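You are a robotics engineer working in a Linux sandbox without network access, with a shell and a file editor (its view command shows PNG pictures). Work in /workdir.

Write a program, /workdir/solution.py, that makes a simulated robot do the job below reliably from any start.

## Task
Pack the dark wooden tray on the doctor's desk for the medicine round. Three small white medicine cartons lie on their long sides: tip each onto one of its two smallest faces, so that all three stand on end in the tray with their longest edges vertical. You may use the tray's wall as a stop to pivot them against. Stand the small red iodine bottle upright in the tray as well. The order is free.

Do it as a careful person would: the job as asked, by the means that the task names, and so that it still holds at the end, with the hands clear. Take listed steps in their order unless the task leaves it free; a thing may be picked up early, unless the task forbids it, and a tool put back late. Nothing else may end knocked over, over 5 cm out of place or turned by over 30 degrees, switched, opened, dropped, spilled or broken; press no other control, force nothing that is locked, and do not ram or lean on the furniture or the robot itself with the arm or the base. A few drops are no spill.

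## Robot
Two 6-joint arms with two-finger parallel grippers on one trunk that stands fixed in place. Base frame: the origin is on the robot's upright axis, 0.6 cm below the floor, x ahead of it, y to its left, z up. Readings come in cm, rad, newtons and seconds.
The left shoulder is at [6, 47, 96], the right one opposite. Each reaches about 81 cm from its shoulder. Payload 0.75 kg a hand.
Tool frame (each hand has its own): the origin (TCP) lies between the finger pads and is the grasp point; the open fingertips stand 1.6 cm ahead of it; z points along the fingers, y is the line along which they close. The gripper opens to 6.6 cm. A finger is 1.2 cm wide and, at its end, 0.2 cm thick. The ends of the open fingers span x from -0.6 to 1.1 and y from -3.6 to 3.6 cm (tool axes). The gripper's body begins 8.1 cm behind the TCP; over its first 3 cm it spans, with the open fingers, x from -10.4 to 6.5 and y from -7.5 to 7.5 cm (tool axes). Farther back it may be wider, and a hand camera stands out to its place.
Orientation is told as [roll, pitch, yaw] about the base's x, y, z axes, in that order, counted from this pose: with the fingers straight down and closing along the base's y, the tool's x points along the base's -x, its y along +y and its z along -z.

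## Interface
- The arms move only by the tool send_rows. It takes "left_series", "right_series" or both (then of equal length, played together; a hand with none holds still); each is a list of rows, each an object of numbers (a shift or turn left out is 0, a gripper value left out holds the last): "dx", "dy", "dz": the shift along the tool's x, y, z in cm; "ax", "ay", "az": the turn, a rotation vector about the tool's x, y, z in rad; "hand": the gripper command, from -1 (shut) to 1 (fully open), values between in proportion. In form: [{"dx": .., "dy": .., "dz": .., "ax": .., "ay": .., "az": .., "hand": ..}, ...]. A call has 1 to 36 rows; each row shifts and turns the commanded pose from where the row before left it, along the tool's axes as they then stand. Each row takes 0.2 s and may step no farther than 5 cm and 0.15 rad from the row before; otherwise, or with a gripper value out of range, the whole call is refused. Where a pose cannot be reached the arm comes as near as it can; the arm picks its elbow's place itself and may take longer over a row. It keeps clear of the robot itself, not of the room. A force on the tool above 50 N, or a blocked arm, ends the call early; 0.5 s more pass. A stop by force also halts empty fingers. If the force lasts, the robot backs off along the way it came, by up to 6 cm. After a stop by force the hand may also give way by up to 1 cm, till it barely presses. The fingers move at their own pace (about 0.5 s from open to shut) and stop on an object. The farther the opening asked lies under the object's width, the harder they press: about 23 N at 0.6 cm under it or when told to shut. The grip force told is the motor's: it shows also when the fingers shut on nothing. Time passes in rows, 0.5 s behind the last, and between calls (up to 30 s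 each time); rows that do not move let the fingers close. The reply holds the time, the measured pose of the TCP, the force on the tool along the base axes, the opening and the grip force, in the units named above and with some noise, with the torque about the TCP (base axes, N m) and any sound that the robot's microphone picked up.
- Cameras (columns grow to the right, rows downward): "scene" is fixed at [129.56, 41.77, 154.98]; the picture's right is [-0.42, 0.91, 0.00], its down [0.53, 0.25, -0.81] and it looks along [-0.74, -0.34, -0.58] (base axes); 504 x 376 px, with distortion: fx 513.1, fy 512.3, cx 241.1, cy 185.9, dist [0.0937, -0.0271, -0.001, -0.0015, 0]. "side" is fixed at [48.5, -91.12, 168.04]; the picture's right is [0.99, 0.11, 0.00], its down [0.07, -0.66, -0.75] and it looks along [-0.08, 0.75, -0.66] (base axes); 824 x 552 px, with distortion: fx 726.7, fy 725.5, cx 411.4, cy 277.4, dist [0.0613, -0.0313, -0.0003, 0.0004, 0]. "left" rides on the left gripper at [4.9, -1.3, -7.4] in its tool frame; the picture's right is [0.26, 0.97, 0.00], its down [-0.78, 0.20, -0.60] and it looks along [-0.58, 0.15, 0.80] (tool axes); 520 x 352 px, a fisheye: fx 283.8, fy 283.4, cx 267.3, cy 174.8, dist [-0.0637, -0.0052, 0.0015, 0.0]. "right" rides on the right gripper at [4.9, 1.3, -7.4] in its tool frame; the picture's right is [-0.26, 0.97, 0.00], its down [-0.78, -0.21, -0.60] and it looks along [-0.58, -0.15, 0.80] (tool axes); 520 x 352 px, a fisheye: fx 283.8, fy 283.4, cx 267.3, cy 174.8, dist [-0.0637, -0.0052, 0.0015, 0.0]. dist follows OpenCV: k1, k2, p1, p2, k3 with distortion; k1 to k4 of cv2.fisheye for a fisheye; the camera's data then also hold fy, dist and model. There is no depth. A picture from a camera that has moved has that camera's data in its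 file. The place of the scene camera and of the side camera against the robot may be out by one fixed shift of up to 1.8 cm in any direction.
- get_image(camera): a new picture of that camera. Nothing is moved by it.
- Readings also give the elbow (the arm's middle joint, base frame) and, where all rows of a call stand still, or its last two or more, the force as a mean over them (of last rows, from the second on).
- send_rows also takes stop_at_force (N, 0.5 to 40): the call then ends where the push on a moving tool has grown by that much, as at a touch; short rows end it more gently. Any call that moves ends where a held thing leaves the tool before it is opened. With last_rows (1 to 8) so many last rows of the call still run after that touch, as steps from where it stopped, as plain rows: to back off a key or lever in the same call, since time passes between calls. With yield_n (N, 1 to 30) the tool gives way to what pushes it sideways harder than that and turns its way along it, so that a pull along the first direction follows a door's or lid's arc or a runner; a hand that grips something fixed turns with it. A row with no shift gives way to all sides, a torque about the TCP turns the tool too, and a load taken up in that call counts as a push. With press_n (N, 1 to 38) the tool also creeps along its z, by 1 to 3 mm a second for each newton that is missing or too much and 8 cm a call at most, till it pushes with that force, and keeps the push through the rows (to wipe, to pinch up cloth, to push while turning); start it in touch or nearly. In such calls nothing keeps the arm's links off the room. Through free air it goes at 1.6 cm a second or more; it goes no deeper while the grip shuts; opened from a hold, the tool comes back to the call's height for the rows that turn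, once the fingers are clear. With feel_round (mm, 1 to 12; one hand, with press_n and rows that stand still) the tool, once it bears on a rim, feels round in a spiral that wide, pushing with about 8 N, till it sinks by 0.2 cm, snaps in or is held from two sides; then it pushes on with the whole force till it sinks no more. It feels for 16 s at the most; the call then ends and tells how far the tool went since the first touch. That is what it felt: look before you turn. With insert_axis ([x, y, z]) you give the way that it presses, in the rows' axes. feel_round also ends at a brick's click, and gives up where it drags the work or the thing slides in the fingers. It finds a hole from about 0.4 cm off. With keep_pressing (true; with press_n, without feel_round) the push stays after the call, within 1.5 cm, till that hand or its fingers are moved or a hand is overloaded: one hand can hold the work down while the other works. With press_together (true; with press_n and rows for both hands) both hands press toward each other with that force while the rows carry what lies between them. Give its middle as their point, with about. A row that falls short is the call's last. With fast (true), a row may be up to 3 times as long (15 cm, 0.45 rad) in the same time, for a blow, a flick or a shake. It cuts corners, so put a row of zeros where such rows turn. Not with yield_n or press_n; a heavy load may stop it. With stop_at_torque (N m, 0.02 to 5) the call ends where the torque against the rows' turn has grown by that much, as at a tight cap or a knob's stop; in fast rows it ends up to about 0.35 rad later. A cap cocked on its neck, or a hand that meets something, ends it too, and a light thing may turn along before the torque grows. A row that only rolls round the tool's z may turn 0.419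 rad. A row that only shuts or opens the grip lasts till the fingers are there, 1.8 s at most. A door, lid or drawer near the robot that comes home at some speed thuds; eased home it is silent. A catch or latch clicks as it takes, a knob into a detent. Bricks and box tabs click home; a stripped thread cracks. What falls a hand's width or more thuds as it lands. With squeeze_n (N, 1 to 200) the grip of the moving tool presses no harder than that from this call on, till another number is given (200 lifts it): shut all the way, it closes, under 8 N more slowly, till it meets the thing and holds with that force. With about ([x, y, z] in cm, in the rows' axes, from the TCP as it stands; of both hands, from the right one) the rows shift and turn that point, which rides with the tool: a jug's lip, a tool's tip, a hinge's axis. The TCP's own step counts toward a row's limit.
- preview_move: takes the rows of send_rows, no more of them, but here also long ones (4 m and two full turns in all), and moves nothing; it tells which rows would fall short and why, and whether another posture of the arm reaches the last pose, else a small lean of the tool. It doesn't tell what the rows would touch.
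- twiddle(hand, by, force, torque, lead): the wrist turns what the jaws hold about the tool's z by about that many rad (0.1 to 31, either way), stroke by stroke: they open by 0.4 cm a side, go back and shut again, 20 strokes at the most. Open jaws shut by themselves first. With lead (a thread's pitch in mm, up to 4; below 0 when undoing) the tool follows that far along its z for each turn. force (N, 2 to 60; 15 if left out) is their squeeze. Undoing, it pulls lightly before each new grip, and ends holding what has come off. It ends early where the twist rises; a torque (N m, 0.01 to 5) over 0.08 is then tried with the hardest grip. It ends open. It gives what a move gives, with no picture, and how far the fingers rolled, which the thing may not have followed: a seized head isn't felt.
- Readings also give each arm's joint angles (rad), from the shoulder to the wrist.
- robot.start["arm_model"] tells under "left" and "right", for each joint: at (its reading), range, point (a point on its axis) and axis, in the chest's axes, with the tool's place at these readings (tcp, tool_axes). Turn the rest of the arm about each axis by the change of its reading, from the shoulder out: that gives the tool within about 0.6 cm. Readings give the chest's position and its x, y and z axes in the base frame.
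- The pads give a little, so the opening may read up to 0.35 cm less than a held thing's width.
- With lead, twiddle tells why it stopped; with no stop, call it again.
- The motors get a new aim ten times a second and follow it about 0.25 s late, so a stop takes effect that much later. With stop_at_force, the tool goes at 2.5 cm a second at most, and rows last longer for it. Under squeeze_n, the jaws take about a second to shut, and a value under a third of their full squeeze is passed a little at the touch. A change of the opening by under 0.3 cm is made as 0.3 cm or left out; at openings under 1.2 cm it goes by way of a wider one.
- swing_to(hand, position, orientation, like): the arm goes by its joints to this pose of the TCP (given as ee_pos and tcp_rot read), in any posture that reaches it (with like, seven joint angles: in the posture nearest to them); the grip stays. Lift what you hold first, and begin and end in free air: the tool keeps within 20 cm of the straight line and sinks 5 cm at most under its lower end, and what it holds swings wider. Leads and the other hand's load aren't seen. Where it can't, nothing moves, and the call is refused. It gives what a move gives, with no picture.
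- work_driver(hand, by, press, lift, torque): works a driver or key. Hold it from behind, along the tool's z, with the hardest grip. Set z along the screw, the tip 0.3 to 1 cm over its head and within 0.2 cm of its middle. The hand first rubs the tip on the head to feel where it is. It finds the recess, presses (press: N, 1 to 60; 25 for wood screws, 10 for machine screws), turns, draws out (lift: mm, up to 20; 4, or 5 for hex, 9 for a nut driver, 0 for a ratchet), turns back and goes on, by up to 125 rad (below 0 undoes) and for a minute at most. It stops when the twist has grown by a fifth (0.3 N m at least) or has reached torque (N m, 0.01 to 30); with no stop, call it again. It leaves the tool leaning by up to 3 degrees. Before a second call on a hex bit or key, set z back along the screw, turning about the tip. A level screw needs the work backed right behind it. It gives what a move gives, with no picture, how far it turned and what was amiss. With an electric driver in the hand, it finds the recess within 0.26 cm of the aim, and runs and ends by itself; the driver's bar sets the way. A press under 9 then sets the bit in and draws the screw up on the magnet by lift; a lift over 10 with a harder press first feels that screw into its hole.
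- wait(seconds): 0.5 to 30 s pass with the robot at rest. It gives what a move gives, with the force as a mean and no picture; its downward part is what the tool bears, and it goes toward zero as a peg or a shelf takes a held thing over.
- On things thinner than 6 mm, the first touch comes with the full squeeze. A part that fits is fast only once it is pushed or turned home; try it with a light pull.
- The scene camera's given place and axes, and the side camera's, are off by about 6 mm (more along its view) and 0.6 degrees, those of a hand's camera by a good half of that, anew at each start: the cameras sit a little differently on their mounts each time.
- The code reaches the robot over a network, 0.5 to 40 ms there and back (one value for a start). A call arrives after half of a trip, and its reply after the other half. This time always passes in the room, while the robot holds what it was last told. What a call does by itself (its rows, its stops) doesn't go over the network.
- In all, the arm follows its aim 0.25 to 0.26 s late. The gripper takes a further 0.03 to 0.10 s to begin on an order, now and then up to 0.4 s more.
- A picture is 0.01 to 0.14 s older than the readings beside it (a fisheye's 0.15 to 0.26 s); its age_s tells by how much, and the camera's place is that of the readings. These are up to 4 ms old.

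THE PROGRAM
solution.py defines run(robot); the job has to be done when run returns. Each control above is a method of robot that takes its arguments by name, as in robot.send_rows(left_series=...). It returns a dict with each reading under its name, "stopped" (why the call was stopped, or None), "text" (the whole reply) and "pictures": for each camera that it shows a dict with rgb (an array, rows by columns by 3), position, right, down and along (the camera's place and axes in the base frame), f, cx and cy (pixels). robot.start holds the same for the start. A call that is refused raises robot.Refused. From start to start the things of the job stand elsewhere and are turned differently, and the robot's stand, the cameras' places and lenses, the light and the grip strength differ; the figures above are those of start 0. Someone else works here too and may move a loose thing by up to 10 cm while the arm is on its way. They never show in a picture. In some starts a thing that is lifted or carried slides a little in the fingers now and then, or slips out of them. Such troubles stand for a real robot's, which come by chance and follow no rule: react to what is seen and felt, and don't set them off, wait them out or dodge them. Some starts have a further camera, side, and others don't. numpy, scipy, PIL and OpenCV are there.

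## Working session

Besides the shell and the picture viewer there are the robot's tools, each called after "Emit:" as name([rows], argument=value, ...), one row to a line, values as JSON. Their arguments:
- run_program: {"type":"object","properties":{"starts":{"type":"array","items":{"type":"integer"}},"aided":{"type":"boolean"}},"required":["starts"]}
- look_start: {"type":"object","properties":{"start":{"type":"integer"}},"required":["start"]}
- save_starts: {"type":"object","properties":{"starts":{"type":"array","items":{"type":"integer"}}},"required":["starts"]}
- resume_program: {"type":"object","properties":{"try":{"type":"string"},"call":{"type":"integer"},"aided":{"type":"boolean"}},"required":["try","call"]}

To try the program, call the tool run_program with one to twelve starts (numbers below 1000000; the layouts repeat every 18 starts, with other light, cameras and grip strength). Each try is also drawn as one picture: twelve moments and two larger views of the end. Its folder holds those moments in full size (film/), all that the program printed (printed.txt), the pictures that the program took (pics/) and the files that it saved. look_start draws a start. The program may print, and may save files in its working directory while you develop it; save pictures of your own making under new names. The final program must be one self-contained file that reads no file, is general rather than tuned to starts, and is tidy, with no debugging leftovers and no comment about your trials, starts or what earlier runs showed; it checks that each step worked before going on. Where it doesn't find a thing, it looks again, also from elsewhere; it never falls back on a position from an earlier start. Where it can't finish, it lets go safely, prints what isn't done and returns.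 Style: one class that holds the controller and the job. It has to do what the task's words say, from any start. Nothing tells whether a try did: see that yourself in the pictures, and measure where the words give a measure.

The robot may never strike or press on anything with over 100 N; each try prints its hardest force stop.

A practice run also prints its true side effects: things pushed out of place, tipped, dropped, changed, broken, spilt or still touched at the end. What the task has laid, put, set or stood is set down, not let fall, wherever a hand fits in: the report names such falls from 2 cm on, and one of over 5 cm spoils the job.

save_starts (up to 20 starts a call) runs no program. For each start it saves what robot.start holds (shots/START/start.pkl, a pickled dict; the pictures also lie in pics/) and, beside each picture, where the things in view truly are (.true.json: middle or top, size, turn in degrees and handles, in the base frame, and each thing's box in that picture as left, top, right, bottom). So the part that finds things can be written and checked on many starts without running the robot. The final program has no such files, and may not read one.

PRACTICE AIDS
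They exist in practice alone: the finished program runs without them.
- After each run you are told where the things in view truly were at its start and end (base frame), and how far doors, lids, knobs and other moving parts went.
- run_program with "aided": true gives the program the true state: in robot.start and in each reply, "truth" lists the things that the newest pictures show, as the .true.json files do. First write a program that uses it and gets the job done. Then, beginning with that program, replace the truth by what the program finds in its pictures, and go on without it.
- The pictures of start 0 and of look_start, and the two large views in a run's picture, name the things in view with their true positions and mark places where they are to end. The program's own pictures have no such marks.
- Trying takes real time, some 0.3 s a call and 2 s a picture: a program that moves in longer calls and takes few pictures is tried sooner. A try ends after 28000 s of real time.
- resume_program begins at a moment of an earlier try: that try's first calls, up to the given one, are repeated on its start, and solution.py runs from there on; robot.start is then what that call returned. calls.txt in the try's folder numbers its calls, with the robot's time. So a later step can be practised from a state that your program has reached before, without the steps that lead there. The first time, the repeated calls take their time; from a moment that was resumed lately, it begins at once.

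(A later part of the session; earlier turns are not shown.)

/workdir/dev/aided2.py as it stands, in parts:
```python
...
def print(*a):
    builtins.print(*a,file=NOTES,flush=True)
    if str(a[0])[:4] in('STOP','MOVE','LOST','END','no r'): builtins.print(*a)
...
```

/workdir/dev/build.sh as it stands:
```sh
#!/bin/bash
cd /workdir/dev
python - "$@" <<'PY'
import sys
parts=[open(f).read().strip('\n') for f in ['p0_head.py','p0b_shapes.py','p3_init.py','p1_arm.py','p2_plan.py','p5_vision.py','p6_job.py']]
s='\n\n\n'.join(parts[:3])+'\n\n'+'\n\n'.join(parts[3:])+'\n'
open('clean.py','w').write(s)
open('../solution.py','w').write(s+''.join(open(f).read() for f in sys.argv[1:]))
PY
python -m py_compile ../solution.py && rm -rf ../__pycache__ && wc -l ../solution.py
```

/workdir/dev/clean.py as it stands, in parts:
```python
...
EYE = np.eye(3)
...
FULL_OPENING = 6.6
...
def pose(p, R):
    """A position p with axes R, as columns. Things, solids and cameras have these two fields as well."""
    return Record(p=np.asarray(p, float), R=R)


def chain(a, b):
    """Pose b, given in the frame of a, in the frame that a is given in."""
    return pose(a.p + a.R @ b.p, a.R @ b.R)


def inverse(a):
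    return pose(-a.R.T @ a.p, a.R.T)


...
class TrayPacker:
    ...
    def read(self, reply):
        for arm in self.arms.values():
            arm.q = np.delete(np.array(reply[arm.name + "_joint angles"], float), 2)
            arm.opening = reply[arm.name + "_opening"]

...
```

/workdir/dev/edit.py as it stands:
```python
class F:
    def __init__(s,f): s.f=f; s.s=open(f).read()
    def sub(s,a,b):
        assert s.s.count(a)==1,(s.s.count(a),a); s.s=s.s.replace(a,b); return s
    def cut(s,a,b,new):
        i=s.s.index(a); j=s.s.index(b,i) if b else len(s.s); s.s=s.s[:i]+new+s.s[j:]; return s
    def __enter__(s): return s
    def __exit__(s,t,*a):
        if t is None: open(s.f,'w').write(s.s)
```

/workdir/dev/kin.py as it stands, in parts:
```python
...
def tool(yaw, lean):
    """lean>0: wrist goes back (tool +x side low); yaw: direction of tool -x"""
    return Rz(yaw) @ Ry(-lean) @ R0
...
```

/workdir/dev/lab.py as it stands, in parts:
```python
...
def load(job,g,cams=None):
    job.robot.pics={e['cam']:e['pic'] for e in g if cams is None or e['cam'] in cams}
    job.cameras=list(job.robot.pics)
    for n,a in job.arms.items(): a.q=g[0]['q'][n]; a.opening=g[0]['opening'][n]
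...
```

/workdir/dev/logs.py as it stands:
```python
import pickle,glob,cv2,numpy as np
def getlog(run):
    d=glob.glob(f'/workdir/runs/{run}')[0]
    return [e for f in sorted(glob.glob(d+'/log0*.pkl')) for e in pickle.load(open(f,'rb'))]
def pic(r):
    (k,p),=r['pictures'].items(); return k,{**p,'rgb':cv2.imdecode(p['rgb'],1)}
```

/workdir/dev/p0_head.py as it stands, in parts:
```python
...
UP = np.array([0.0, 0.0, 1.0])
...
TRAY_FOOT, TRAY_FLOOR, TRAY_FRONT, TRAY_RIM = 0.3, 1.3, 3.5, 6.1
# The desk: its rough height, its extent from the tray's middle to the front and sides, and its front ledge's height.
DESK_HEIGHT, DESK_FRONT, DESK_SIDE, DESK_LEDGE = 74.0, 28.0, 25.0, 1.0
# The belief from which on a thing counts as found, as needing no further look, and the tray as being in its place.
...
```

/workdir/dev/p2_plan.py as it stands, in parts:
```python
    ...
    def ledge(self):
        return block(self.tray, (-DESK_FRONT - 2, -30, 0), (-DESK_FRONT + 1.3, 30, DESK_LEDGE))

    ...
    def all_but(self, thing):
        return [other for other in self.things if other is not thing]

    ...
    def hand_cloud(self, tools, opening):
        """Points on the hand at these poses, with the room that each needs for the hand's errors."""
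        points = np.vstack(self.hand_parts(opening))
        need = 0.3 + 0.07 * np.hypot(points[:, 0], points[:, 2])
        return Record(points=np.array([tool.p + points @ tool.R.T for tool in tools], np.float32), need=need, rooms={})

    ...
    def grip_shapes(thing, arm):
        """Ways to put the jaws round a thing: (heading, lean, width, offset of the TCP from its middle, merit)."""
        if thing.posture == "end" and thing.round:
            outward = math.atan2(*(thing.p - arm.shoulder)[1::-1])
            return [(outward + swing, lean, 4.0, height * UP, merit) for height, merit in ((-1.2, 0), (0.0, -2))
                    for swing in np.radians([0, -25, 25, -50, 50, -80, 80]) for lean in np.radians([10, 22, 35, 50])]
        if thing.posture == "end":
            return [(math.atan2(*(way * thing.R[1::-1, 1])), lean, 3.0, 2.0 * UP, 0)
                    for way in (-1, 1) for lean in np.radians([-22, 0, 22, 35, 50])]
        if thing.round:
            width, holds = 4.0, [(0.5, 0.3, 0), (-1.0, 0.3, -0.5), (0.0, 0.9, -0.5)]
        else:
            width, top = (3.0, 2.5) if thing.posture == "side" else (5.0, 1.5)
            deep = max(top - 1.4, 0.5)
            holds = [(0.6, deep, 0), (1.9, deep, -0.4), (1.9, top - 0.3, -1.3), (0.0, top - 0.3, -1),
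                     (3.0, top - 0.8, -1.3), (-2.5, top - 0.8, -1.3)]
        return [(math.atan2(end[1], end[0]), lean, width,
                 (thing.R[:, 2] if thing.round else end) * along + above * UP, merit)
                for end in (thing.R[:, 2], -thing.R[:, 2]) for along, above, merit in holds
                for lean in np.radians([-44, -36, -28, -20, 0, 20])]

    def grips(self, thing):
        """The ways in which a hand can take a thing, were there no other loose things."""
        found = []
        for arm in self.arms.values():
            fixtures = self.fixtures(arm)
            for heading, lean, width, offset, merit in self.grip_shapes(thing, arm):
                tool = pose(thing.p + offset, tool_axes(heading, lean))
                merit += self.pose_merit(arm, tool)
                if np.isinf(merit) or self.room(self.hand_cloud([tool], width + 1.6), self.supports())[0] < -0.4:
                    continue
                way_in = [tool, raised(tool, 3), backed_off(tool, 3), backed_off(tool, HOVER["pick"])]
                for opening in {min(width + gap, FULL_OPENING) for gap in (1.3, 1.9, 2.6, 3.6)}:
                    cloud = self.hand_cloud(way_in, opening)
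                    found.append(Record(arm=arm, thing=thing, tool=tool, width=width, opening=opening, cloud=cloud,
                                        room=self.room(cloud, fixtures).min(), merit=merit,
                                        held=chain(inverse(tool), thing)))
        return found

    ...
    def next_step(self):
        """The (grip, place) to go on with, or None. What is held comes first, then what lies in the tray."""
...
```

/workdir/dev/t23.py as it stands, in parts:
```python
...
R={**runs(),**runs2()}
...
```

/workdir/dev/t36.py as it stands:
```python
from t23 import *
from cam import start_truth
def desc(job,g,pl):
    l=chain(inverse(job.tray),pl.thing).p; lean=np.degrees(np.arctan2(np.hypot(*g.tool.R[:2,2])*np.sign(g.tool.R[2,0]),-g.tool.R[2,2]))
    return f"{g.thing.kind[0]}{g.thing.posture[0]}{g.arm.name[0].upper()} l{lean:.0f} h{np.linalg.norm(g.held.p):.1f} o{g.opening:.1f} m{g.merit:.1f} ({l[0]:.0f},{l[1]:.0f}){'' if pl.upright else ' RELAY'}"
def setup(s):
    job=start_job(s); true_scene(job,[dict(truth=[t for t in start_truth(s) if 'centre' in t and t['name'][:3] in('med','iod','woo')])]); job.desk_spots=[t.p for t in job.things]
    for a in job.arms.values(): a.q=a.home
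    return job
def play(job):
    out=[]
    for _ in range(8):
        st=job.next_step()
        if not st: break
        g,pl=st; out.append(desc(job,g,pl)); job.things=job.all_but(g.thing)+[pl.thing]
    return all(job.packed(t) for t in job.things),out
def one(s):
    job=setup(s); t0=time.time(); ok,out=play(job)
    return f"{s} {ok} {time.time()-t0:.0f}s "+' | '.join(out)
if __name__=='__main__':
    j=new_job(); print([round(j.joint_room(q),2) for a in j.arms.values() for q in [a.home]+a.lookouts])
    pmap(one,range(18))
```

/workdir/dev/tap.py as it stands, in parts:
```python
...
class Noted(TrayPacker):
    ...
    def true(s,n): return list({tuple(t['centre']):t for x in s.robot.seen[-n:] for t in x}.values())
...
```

View /workdir/v/a.png

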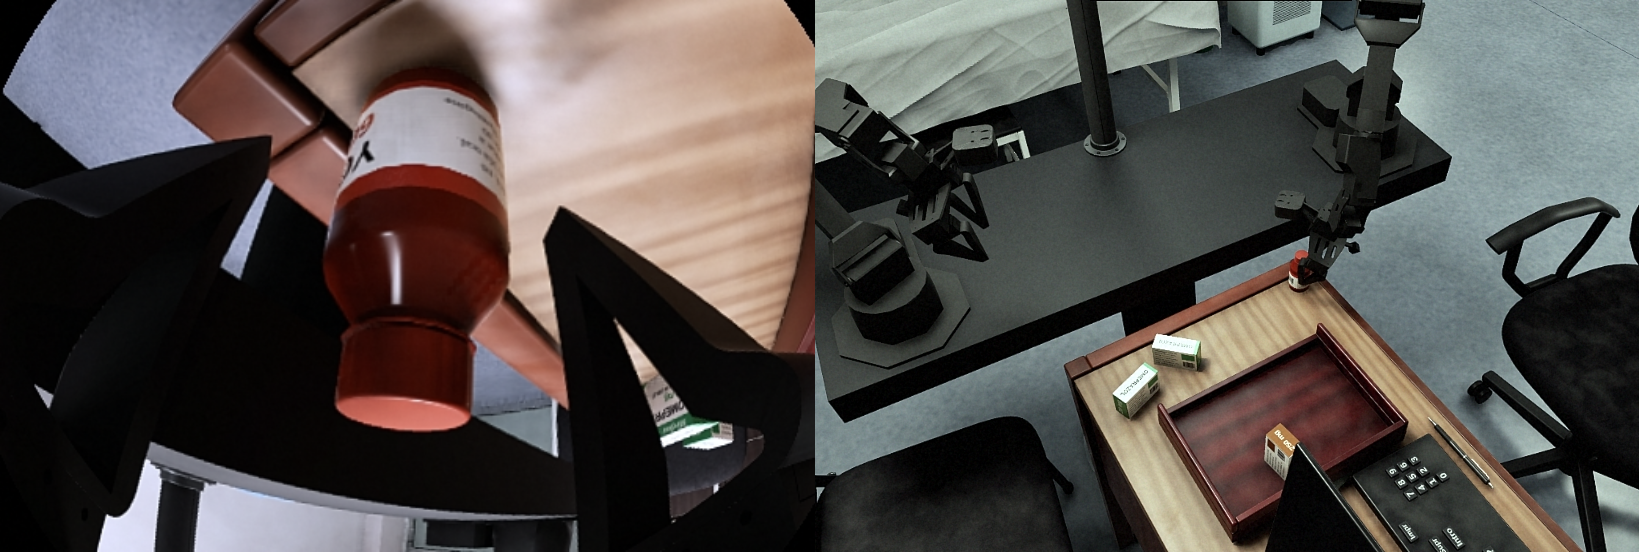

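```bash
cd /workdir; grep -n "shut 4.26\|shut 6.35" runs/0*/notes.txt; python - <<'E'
import json,glob
for s in (9,0,3):
  for f in glob.glob(f'shots/{s}/pics/*scene*.true.json'):
    d=json.load(open(f)); d=d if isinstance(d,list) else d.get('things',d)
    for t in d:
        if 'desk' in t['name'] or 'tray' in t['name']: print(s,{k:v for k,v in t.items() if k not in('box','handles')})
E
cat dev/t62.py
```

```text
runs/018_start50/notes.txt:73:[196]   shut 4.26
runs/020_start65/notes.txt:110:[280]   shut 6.35
9 {'name': 'wooden tray', 'centre': [50.7, -0.2, 77.0], 'size': [32.0, 23.0, 5.8], 'yaw': -87.0, 'tilt': 0, 'foot_top_z': [74.1, 79.9]}
9 {'name': 'wooden tray', 'top': [50.7, -0.2, 75.1], 'size': [28.0, 20.0], 'yaw': -87.0}
9 {'name': 'desk upper drawer', 'centre': [41.3, 8.3, 59.1], 'moves': 'slides', 'axis': [-0.05, 1.0, 0.0], 'now': 0.0, 'shut_open': [0.0, 33.0]}
0 {'name': 'wooden tray', 'centre': [59.0, 1.8, 77.8], 'size': [32.0, 23.0, 5.8], 'yaw': -87.0, 'tilt': 0, 'foot_top_z': [74.9, 80.7]}
0 {'name': 'wooden tray', 'top': [59.0, 1.8, 75.9], 'size': [28.0, 20.0], 'yaw': -87.0}
0 {'name': 'desk upper drawer', 'centre': [49.6, 10.3, 59.9], 'moves': 'slides', 'axis': [-0.05, 1.0, 0.0], 'now': 0.0, 'shut_open': [0.0, 33.0]}
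3 {'name': 'wooden tray', 'centre': [49.9, 1.0, 77.6], 'size': [32.0, 23.0, 5.8], 'yaw': -92.0, 'tilt': 0, 'foot_top_z': [74.7, 80.5]}
3 {'name': 'wooden tray', 'top': [49.9, 1.0, 75.7], 'size': [28.0, 20.0], 'yaw': -92.0}
from t36 import *
from sv import svs,SV
def gaps(job,t):
    c=job.load_cloud(t.kind,[t]); return min(job.room(c,job.all_but(t))[0],min([job.room(job.load_cloud(o.kind,[o]),[t])[0] for o in job.all_but(t)]+[99])),job.room(c,job.tray_walls())[0],job.room(c,[job.ledge()])[0]
def rand(seed):
    rng=np.random.default_rng(seed); job=setup(seed%18)
    if seed%36<18:
        job.tray.p[:2]=rng.uniform([49.5,-8.5],[59.5,5]); job.tray.R=about_z(rng.uniform(-.13,.13)); job.things=[]
        for k,(a,b) in zip(KINDS,[(-22,-9),(-8,4),(2,16),(11,23)]):
            for _ in range(3000):
                p=job.tray.p+job.tray.R@[rng.uniform(-25,-15 if k=='carton' else -5),rng.uniform(a,b),0]
                t=job.resting(k,'end' if k=='bottle' else 'side',*p[:2],rng.uniform(0,7)); g=gaps(job,t)
                if g[0]>1.5 and g[1]>1 and g[2]>0.05 and not job.in_tray(t.p): break
            job.things.append(t)
        job.desk_spots=[t.p for t in job.things]
    else:
        t=job.things[rng.integers(4)]; p=t.p
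        for _ in range(3000):
            t.p=p+rng.uniform(3,10)*about_z(rng.uniform(0,7))[0]; g=gaps(job,t); l=chain(inverse(job.tray),t).p
            if g[0]>.5 and g[1]>.5 and g[2]>0.05 and not job.in_tray(t.p) and l[0]>-26 and abs(l[1])<23: break
    return job
def one(seed):
    job=rand(seed); g=np.min([gaps(job,t) for t in job.things],0); ok,out=play(job)
    if not ok or len(out)>4: return f"{seed} {ok} {g} "+' | '.join(o[:3]+('*' if 'RELAY' in o else '') for o in out)
if __name__=='__main__':
    print(np.sort([np.min([gaps(j,t) for t in j.things],0) for j in map(setup,range(18))],0).T)
    for n in SV:
        S=svs(n)
        for a,b in zip(S,S[1:]):
            j=new_job(); j.tray=b['tray']; j.things=b['true']
            for t in b['true']:
                d=min(np.linalg.norm(t.p-o.p) for o in a['true'])
                if d>1.5 and not j.in_tray(t.p): print(n,t.kind,round(d,1),np.array(gaps(j,t)))
    pmap(one,range(int(sys.argv[1])))
```

```bash
cd /workdir; sed -n 62,82p runs/018_start50/notes.txt | cut -c1-170; sed -n 98,114p runs/020_start65/notes.txt | cut -c1-170; cat dev/t36.py; cat dev/sv.py
```

```text
[179]      carton end [-5.0 -3.3] bel 0.76 err [ 0.1 -0.1 -0.0] tilt 90 h 7.8 foot 1.3
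[179]      carton end [1.4 3.6] bel 0.70 err [ 0.1 -0.0 -0.1] tilt 90 h 7.8 foot 1.3
[179]      carton end [ 3.7 -6.6] bel 0.63 err [0.1 0.0 0.0] tilt 90 h 7.8 foot 1.3
[179]      bottle end [-23.8  19.2] bel 0.53 err [-0.1 -0.2  0.0] tilt 0 h 8.5 foot 0.0
[179] plan 0s bottle end left held [-0.2  0.0 -1.2] open 6.6 endlean 11 m 0.0 room 3.9 [-5.0  7.0] head -47
[185]   track 4 by [-0.8  0.1  0.5] 1.3 bel 0.00 0.01 0.06 0.03 err [-0.1 -0.2  0.1] tilt 0 h 8.5 foot 0.0
[187]     settle [ 0.0  0.1 -0.1] 0.3
[188]     settle [-0.1  0.2 -0.0] 0.4
[192]   track 4 by [-0.1  0.0 -0.2] 0.3 bel 0.00 0.02 0.07 0.02 err [-0.1 -0.2  0.1] tilt 0 h 8.5 foot 0.0
[194]     settle [ 0.1 -0.1 -0.1] 0.6
[195]     settle [-0.1  0.1 -0.0] 0.5
[196]   shut 4.26
[200]   slide [-0.2 -0.0  0.4] [0.5 1.6 0.4]
[200] plan 0s bottle end left held [-0.4 -0.0 -0.8] open 6.6 endlean 12 m 0.0 room 3.9 [-5.0  7.0] head -47
[206]   slide [ 0.0  0.0 -0.0] [0.0 0.4 0.0]
[206]   track 4 by [-0.8 -0.5 -0.4] 0.6 bel 0.02 0.05 0.02 err [ 1.1 -0.7 -0.6] tilt 4 h 8.9 foot 4.6
[209]     settle [ 0.1 -0.1  0.2] 0.4
[211]     settle [-0.1  0.2 -0.3] 0.6
[218]   lowered [ 0.0 -0.0 -0.6] [-11.1, 11.4, 9.6]
[236] survey 7s [51.4 -4.0 73.4]
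[236]      carton end [-5.1 -3.3] bel 0.74 err [ 0.1 -0.1 -0.0] tilt 90 h 7.8 foot 1.3
[264]      carton end [-4.9 -6.8] bel 0.67 err [-0.0 -0.1  0.0] tilt 90 h 7.8 foot 1.3
[264]      carton end [ 5.0 -0.0] bel 0.63 err [-0.1  0.0  0.0] tilt 90 h 7.8 foot 1.3
[264]      bottle end [-5.2 10.3] bel 0.53 err [-0.1  0.0  0.1] tilt 0 h 8.5 foot 1.3
[264]      carton flat [-24.1   4.3] bel 0.53 err [-0.1 -0.1 -0.0] tilt 90 h 3.0 foot 0.0
[264] plan 0s carton flat left held [1.0 0.0 1.7] open 6.6 endlean 46 m -0.4 room 2.7 [ 5.5 10.5] head -84
[270]   track 4 by [-0.1 -0.2  0.2] 0.8 bel 0.01 -0.00 0.02 0.03 err [-0.0 -0.1  0.0] tilt 90 h 3.0 foot 0.0
[271]     settle [ 0.2 -0.2  0.0] 0.3
[272]     settle [-0.2  0.0 -0.1] 0.1
[276]   track 4 by [ 0.0 -0.1  0.0] 0.3 bel 0.01 0.00 0.02 0.03 err [-0.0 -0.1  0.0] tilt 90 h 3.0 foot 0.0
[276]     settle [-0.2 -0.1 -0.1] 0.4
[279]     settle [-0.2 -0.3  0.6] 1.2
[280] !stop stopped in row 1 (left hand): the force on the tool passed its limit at 50 N (the readings are from after the stop); the commanded pose is now the measured on
[280]   shut 6.35
[282] !pick failed 6.59
[298] survey 12s [51.8 -5.5 74.0]
[298]      carton end [-4.9 -6.8] bel 0.67 err [-0.0 -0.1  0.0] tilt 90 h 7.8 foot 1.3
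[298]      carton end [ 5.0 -0.0] bel 0.64 err [-0.1  0.0  0.0] tilt 90 h 7.8 foot 1.3
from t23 import *
from cam import start_truth
def desc(job,g,pl):
    l=chain(inverse(job.tray),pl.thing).p; lean=np.degrees(np.arctan2(np.hypot(*g.tool.R[:2,2])*np.sign(g.tool.R[2,0]),-g.tool.R[2,2]))
    return f"{g.thing.kind[0]}{g.thing.posture[0]}{g.arm.name[0].upper()} l{lean:.0f} h{np.linalg.norm(g.held.p):.1f} o{g.opening:.1f} m{g.merit:.1f} ({l[0]:.0f},{l[1]:.0f}){'' if pl.upright else ' RELAY'}"
def setup(s):
    job=start_job(s); true_scene(job,[dict(truth=[t for t in start_truth(s) if 'centre' in t and t['name'][:3] in('med','iod','woo')])]); job.desk_spots=[t.p for t in job.things]
    for a in job.arms.values(): a.q=a.home
    return job
def play(job):
    out=[]
    for _ in range(8):
        st=job.next_step()
        if not st: break
        g,pl=st; out.append(desc(job,g,pl)); job.things=job.all_but(g.thing)+[pl.thing]
    return all(job.packed(t) for t in job.things),out
def one(s):
    job=setup(s); t0=time.time(); ok,out=play(job)
    return f"{s} {ok} {time.time()-t0:.0f}s "+' | '.join(out)
if __name__=='__main__':
    j=new_job(); print([round(j.joint_room(q),2) for a in j.arms.values() for q in [a.home]+a.lookouts])
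    pmap(one,range(18))
"""registered surveys of all logged runs"""
from st import *
import re
os.makedirs('svs',exist_ok=True)
def spans(name,L):
    out=[]
    for l in open(f'../runs/{name}/notes.txt'):
        m=re.match(r'\[(\d+)\] !?survey',l)
        if not m: continue
        end=int(m.group(1)); i=end
        while not(L[i][0]=='get_image' and L[i][1]['camera']=='left'): i-=1
        while L[i][0]=='get_image' and L[i][1]['camera']=='left':
            first=i; i-=1; n=0
            while n<1 and 'left_series' in L[i][1] and len(L[i][1]['left_series'])>0 and 'ax' in L[i][1]['left_series'][-1]: i-=1; n+=1
        out.append((first-2,end))
    return out
def build(name):
    f=f'svs/{name}.pkl'
    if os.path.exists(f): return
    L=getlog(name); job=TrayPacker(Record(start=L[0][2])); job.robot=Fake(); out=[]; T=None
    for i,end in spans(name,L):
        E=[e[2] for e in L[i+1:end+1] if e[0]=='get_image']
        if any(L[i+1][2][a+'_gripper_force']>3 for a in SIDE): continue
        before=copy.deepcopy({k:v for k,v in vars(job).items() if k in('arms','mounts','desk_colours')})
        V=survey_views(job,dict(L=L,i=i,end=end)); job.make_out(V)
        j=new_job(); j.tray=T; true_scene(j,E); T=j.tray
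        for t in j.things: put(t,chain(job.tray,chain(inverse(j.tray),t)))
        out.append(copy.deepcopy(dict(name=name,i=i,end=end,before=before,tray=job.tray,true=j.things,found=job.things,poses=[(v.p,v.R) for v in V],L=[None]*(i+1)+L[i+1:end+1])))
    pickle.dump(out,open(f,'wb')); return f"{name} {[len(s['poses']) for s in out]} {[len(s['true']) for s in out]}"
def svs(name): return pickle.load(open(f'svs/{name}.pkl','rb'))
def raw(s,skip=()):
    job=new_job(); vars(job).update(copy.deepcopy(s['before'])); return job,survey_views(job,s,skip)
def registered(s,skip=()):
    job,V=raw(s); job.tray=s['tray']
    for v,(p,R) in zip(V,s['poses']): v.p,v.R=p,R; job.paint(v)
    return job,[v for v in V if v.name not in skip]
SV=sorted(os.path.basename(f)[:-4] for f in glob.glob('svs/*.pkl'))
if __name__=='__main__': pmap(build,sorted(os.path.basename(d) for a in sys.argv[1:] for d in glob.glob('../runs/'+a)))
```

```bash
cd /workdir/dev; python - <<'E'
from edit import F
with F('p0_head.py') as f:
    f.sub('''# The desk: its rough height, its extent from the tray's middle to the front and sides, and its front ledge's height.
DESK_HEIGHT, DESK_FRONT, DESK_SIDE, DESK_LEDGE = 74.0, 28.0, 25.0, 1.0''','''# The desk: its rough height, its extent from the tray's middle to the front and sides, and what clears its front ledge.
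DESK_HEIGHT, DESK_FRONT, DESK_SIDE, DESK_LEDGE = 74.0, 28.0, 25.0, 1.65''')
with F('p2_plan.py') as f:
    f.sub('''            return [(outward + swing, lean, 4.0, height * UP, merit) for height, merit in ((-1.2, 0), (0.0, -2))
                    for swing in''','''            return [(outward + swing, lean, 4.0, height * UP, merit)
                    for height, merit in ((-1.2, 0), (-0.6, -0.6), (0.0, -2))
                    for swing in''')
E
./build.sh tap.py; awk 'length>120{print FILENAME": "FNR": "$0}' p*.py; time python t36.py
```

```text
1450 ../solution.py
[np.float64(0.73), np.float64(0.29), np.float64(0.54), np.float64(0.07), np.float64(0.27), np.float64(0.73), np.float64(0.29), np.float64(0.54), np.float64(0.07), np.float64(0.27)]
0 True 9s csL l20 h2.2 o6.6 m-1.1 (2,-4) | csL l28 h2.2 o6.6 m-0.7 (-5,4) | beL l-10 h0.6 o6.6 m-0.6 (-5,10) | csR l20 h2.2 o6.6 m-0.4 (-5,-7)
1 True 14s csL l28 h1.3 o6.6 m0.0 (6,4) | csR l44 h1.3 o6.6 m0.0 (2,-7) | beL l-10 h0.6 o6.6 m-0.6 (-5,7) | csR l20 h2.2 o6.6 m-0.8 (-5,-0)
2 True 12s csR l44 h2.2 o6.6 m-0.4 (-2,-7) | csL l28 h1.3 o5.6 m-0.8 (6,3) | beL l-10 h0.6 o6.6 m-0.6 (-2,7) | csL l44 h1.3 o6.6 m0.0 (-5,-0)
3 True 15s csR l44 h1.3 o6.6 m0.0 (6,-7) | csR l20 h2.2 o6.6 m-0.4 (-5,-4) | csL l44 h2.2 o5.6 m-0.4 (6,7) | beL l-10 h0.6 o6.6 m-0.6 (-5,7)
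4 True 15s csL l28 h1.3 o5.6 m-0.0 (6,4) | csR l28 h2.2 o6.6 m-1.0 (6,-4) | csL l28 h2.2 o6.6 m-0.4 (-5,-4) | beL l-10 h0.6 o6.6 m-0.6 (-5,7)
5 True 13s csL l36 h2.2 o4.3 m-1.0 (6,4) | csL l28 h2.2 o6.6 m-0.5 (-5,7) | csR l36 h1.3 o6.6 m0.0 (6,-7) | beL l-50 h0.6 o6.6 m-0.6 (-5,-4)
6 True 11s csR l28 h2.2 o5.6 m-0.5 (6,-4) | csL l44 h1.3 o6.6 m0.0 (2,4) | beL l-22 h0.6 o6.6 m-0.6 (-5,7) | csR l20 h2.9 o4.3 m-1.5 (-5,-7)
7 True 12s csR l28 h1.3 o5.6 m-0.1 (5,-4) | csR l20 h2.2 o6.6 m-0.4 (-5,-7) | beL l-22 h0.6 o6.6 m-0.6 (5,7) | csR l44 h1.3 o6.6 m0.0 (-5,3)
8 True 12s csR l28 h1.3 o6.6 m-0.3 (6,-4) | csR l44 h1.3 o6.6 m0.0 (2,7) | beR l-35 h1.2 o6.6 m-0.1 (-5,4) | csR l44 h1.3 o6.6 m0.0 (-5,-7)
9 True 12s csR l28 h1.3 o6.6 m0.0 (6,-4) | csL l28 h2.2 o6.6 m-0.6 (6,7) | csR l44 h1.3 o6.6 m0.0 (-5,-4) | beL l-10 h0.6 o6.6 m-0.6 (-5,7)
10 True 10s csR l20 h2.2 o5.6 m-0.4 (6,0) | csR l44 h1.3 o6.6 m-0.1 (-2,-7) | beL l-35 h0.6 o6.6 m-0.6 (-1,7) | csL l44 h1.3 o6.6 m0.0 (-5,0)
11 True 12s csR l28 h1.3 o6.6 m0.0 (5,-4) | csR l20 h2.2 o6.6 m-0.5 (5,7) | csR l44 h1.3 o6.6 m-0.1 (-5,-3) | beL l-22 h0.6 o6.6 m-0.6 (-5,7)
12 True 14s csR l28 h1.3 o6.6 m0.0 (6,-4) | csL l36 h1.3 o6.6 m-0.2 (5,7) | beL l-10 h0.6 o6.6 m-0.6 (-5,7) | csR l20 h2.2 o6.6 m-1.2 (-5,-4)
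13 True 9s csL l44 h1.3 o5.6 m-0.0 (2,3) | csR l44 h1.3 o6.6 m-0.3 (2,-7) | csR l44 h1.3 o6.6 m-0.1 (-5,-4) | beL l-22 h0.6 o6.6 m-0.6 (-5,7)
14 True 14s csR l36 h1.3 o6.6 m0.0 (6,-7) | csR l44 h1.3 o6.6 m0.0 (2,3) | csR l20 h2.2 o6.6 m-0.7 (-5,-3) | beL l-10 h0.6 o6.6 m-0.6 (-5,7)
15 True 9s csR l20 h2.2 o5.6 m-0.6 (2,7) | csR l28 h2.2 o6.6 m-1.0 (6,-3) | csR l20 h1.3 o6.6 m-0.6 (-5,-7) | beL l-22 h0.6 o6.6 m-0.6 (-5,7)
16 True 14s csL l36 h1.3 o6.6 m-0.8 (6,7) | csR l28 h1.3 o6.6 m0.0 (6,-3) | csL l20 h2.2 o6.6 m-0.5 (-5,-3) | beL l-10 h0.6 o6.6 m-0.6 (-5,7)
17 True 11s beL l-50 h0.6 o6.6 m-0.6 (5,3) | csR l44 h1.3 o6.6 m0.0 (2,-7) | csL l20 h2.2 o6.6 m-0.5 (-5,7) | csR l20 h2.2 o6.6 m-0.4 (-5,0)
real	1m51.144s
user	3m35.165s
sys	0m2.733s
```

```bash
cd /workdir/dev; sed -i 's/((-1.2, 0), (-0.6, -0.6), (0.0, -2))/((-1.2, 0), (-0.6, -1.2), (0.0, -2))/' p2_plan.py; ./build.sh tap.py; python t36.py | grep -o "^[0-9]* [TF][a-z]*\|be[LR] [^ ]* h[0-9.]*" | paste - - ; time python t62.py 72 | tail -30
```

```text
1450 ../solution.py
0 True	beL l-10 h1.2
1 True	beL l-10 h1.2
2 True	beL l-10 h1.2
3 True	beL l-10 h1.2
4 True	beL l-10 h1.2
5 True	beL l-10 h1.2
6 True	beL l-22 h1.2
7 True	beL l-22 h1.2
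8 True	beR l-35 h1.2
9 True	beL l-10 h0.6
10 True	beL l-35 h1.2
11 True	beL l-10 h1.2
12 True	beL l-10 h1.2
13 True	beL l-22 h1.2
14 True	beL l-10 h1.2
15 True	beL l-22 h1.2
16 True	beL l-10 h1.2
17 True	beL l-10 h1.2
[[1.49 1.56 1.85 2.25 2.29 2.59 2.95 3.03 3.18 3.71 3.78 3.81 3.91 4.17 4.27 4.59 5.29 6.38]
 [1.47 1.66 1.66 1.85 2.52 2.71 2.71 2.8  2.88 2.96 3.65 3.77 4.23 4.55 4.7  4.85 4.88 5.42]
 [0.   0.   0.   0.   0.   0.03 0.05 0.31 0.57 0.62 1.14 1.14 1.15 1.18 1.65 1.67 1.71 2.07]]
014_start13 carton 2.0 [ 5.83 11.59  0.  ]
014_start25 carton 8.3 [14.82  4.43  4.18]
015_start26 bottle 4.3 [3.04 1.05 9.06]
015_start29 carton 6.2 [4.99 1.09 9.55]
015_start3 carton 8.7 [2.12 3.37 4.32]
015_start43 carton 7.7 [7.93 2.88 5.56]
016_start47 carton 8.8 [4.37 1.9  8.62]
018_start55 carton 6.9 [2.32 1.88 5.01]
018_start56 carton 6.6 [15.81  5.43  5.92]
52 True [4.92 1.17 3.69] csR | csR | beL | csL* | csL
real	6m12.577s
user	12m10.784s
sys	0m3.036s
```

```bash
cd /workdir/dev; python - <<'E'
from edit import F
with F('p2_plan.py') as f:
    f.sub("self.hand_cloud([tool], width + 1.6)","self.hand_cloud([tool], FULL_OPENING)")
E
./build.sh tap.py; awk 'length>120{print FILENAME": "FNR": "$0}' p*.py
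cat > t63.py <<'E'
from t36 import *
for s in (9,14,4,7):
    job=setup(s)
    for _ in range(4):
        g,pl=job.next_step()
        if g.thing.round:
            tips=[chain(inverse(job.tray),pose(g.tool.p+g.tool.R@[x,y,1.6],EYE)).p for x in(-.6,1.1) for y in(-3.6,3.6)]
            print(s,desc(job,g,pl),chain(inverse(job.tray),g.thing).p.round(1),np.round(tips,1).tolist())
        job.things=job.all_but(g.thing)+[pl.thing]
E
python t63.py
```

```text
1450 ../solution.py
9 beL l-10 h0.6 o6.6 m-1.2 (-5,7) [-24.3  21.    4.2] [[-27.4, 23.1, 2.2], [-22.6, 17.7, 2.2], [-26.1, 24.2, 1.9], [-21.3, 18.9, 1.9]]
14 beL l-10 h1.2 o6.6 m0.0 (-5,7) [-23.8  19.4   4.2] [[-22.5, 15.9, 1.6], [-23.3, 23.1, 1.6], [-24.2, 15.8, 1.3], [-24.9, 22.9, 1.3]]
4 beL l-10 h1.2 o6.6 m0.0 (-5,7) [-22.5  16.7   4.2] [[-25.6, 18.8, 1.6], [-20.8, 13.4, 1.6], [-24.3, 19.9, 1.3], [-19.5, 14.6, 1.3]]
7 beL l-22 h1.2 o6.6 m0.0 (5,7) [-23.2  13.7   4.2] [[-26.3, 15.9, 1.8], [-21.9, 10.2, 1.8], [-25.1, 16.8, 1.2], [-20.7, 11.1, 1.2]]
```

```bash
cd /workdir/dev; python - <<'E'
from logs import *
L=getlog('018_start50')
for i in range(192,203):
    n,k,r=L[i]
    print(i,n,{a:(b if not isinstance(b,list) else len(b)) for a,b in k.items()},r.get('left_ee_pos'),r.get('left_tcp_rot'),r.get('left_opening'),r.get('left_gripper_force'),r.get('left_ft_force'),[ (t['centre'],t['tilt']) for t in r['truth'] if t['name'][0] in 'iw'])
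ims=[cv2.imdecode(p['rgb'],1)[...,::-1] for i in range(189,202) for k,p in L[i][2]['pictures'].items() if k in('left',)]
cv2.imwrite('../v/a.png',np.hstack(ims))
E
```

```text
192 get_image {'camera': 'side'} None None None None None [([52.3, -4.1, 76.9], 0), ([30.7, 17.7, 78.0], 0)]
193 send_rows {'left_series': 2} [30.25, 18.6, 78.54] [-0.045, -0.173, -1.695] 6.6 0.0 [-9.6, 10.6, 2.7] [([52.3, -4.1, 76.9], 0), ([30.7, 17.7, 78.0], 0)]
194 send_rows {'left_series': 3} [30.57, 18.42, 78.59] [-0.035, -0.183, -1.684] 6.6 0.1 [-2.5, 0.7, -2.7] [([52.3, -4.1, 76.9], 0), ([30.7, 17.7, 78.0], 0)]
195 send_rows {'left_series': 5} [30.35, 18.15, 76.26] [-0.04, -0.176, -1.688] 6.6 0.1 [-9.3, 11.2, 9.0] [([52.3, -4.1, 76.9], 0), ([30.7, 17.7, 78.0], 0)]
196 send_rows {'left_series': 4, 'squeeze_n': 14.0} [29.87, 18.07, 76.2] [-0.054, -0.169, -1.693] 4.26 12.0 [-8.5, 7.9, 14.1] [([52.3, -4.1, 76.9], 0), ([29.7, 17.9, 78.0], 0)]
197 get_image {'camera': 'left'} None None None None None [([52.3, -4.1, 76.9], 0), ([29.7, 17.9, 78.0], 0)]
198 send_rows {'left_series': 10} [30.08, 18.24, 82.05] [-0.059, -0.168, -1.684] 3.9 13.0 [-4.0, 2.7, -10.3] [([52.3, -4.1, 76.9], 0), ([29.9, 18.1, 83.9], 0)]
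199 send_rows {'left_series': 3} [30.08, 18.24, 82.06] [-0.059, -0.168, -1.684] 3.9 12.8 [-2.5, 2.7, -10.6] [([52.3, -4.1, 76.9], 0), ([29.9, 18.1, 83.9], 0)]
200 get_image {'camera': 'left'} None None None None None [([52.3, -4.1, 76.9], 0), ([29.9, 18.1, 83.9], 0)]
201 send_rows {'left_series': 23} [46.8, 3.7, 80.81] [-0.017, -0.197, -0.775] 3.9 12.7 [5.3, -5.8, 4.9] [([52.3, -4.1, 76.9], 0), ([46.0, 3.3, 82.8], 4)]
202 send_rows {'left_series': 3} [46.8, 3.7, 80.8] [-0.017, -0.197, -0.775] 3.9 12.4 [6.8, -5.0, 4.7] [([52.3, -4.1, 76.9], 0), ([46.0, 3.2, 82.7], 4)]
```

View /workdir/v/a.png

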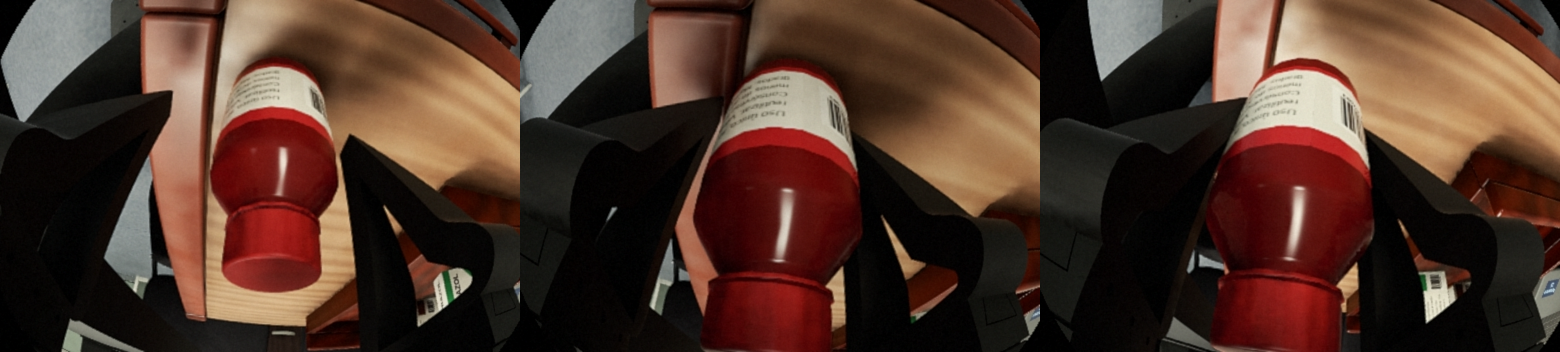

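```bash
cd /workdir/dev; ./build.sh; cmp clean.py ../solution.py && echo same; grep -n "truth\|pickle\|open(\|print(" ../solution.py; grep -c "^class " ../solution.py; python - <<'E'
import ast,re
s=open('/workdir/solution.py').read(); t=ast.parse(s)
names=[n.name for n in ast.walk(t) if isinstance(n,ast.FunctionDef)]+[x.id for n in t.body if isinstance(n,ast.Assign) for tg in n.targets for x in ast.walk(tg) if isinstance(x,ast.Name)]
print('unused:',[n for n in names if len(re.findall(r'\b'+n+r'\b',s))<2])
E
md5sum ../solution.py
```

```text
1378 ../solution.py
same
1257:                print(f"A {self.grip.thing.kind} slipped out of the fingers.")
1374:        print("Not done: " + "; ".join(undone) if undone else "All three cartons and the bottle stand in the tray.")
1
unused: ['run', '__init__']
430780ab7b772ac71651220e9ae27a12  ../solution.py
```

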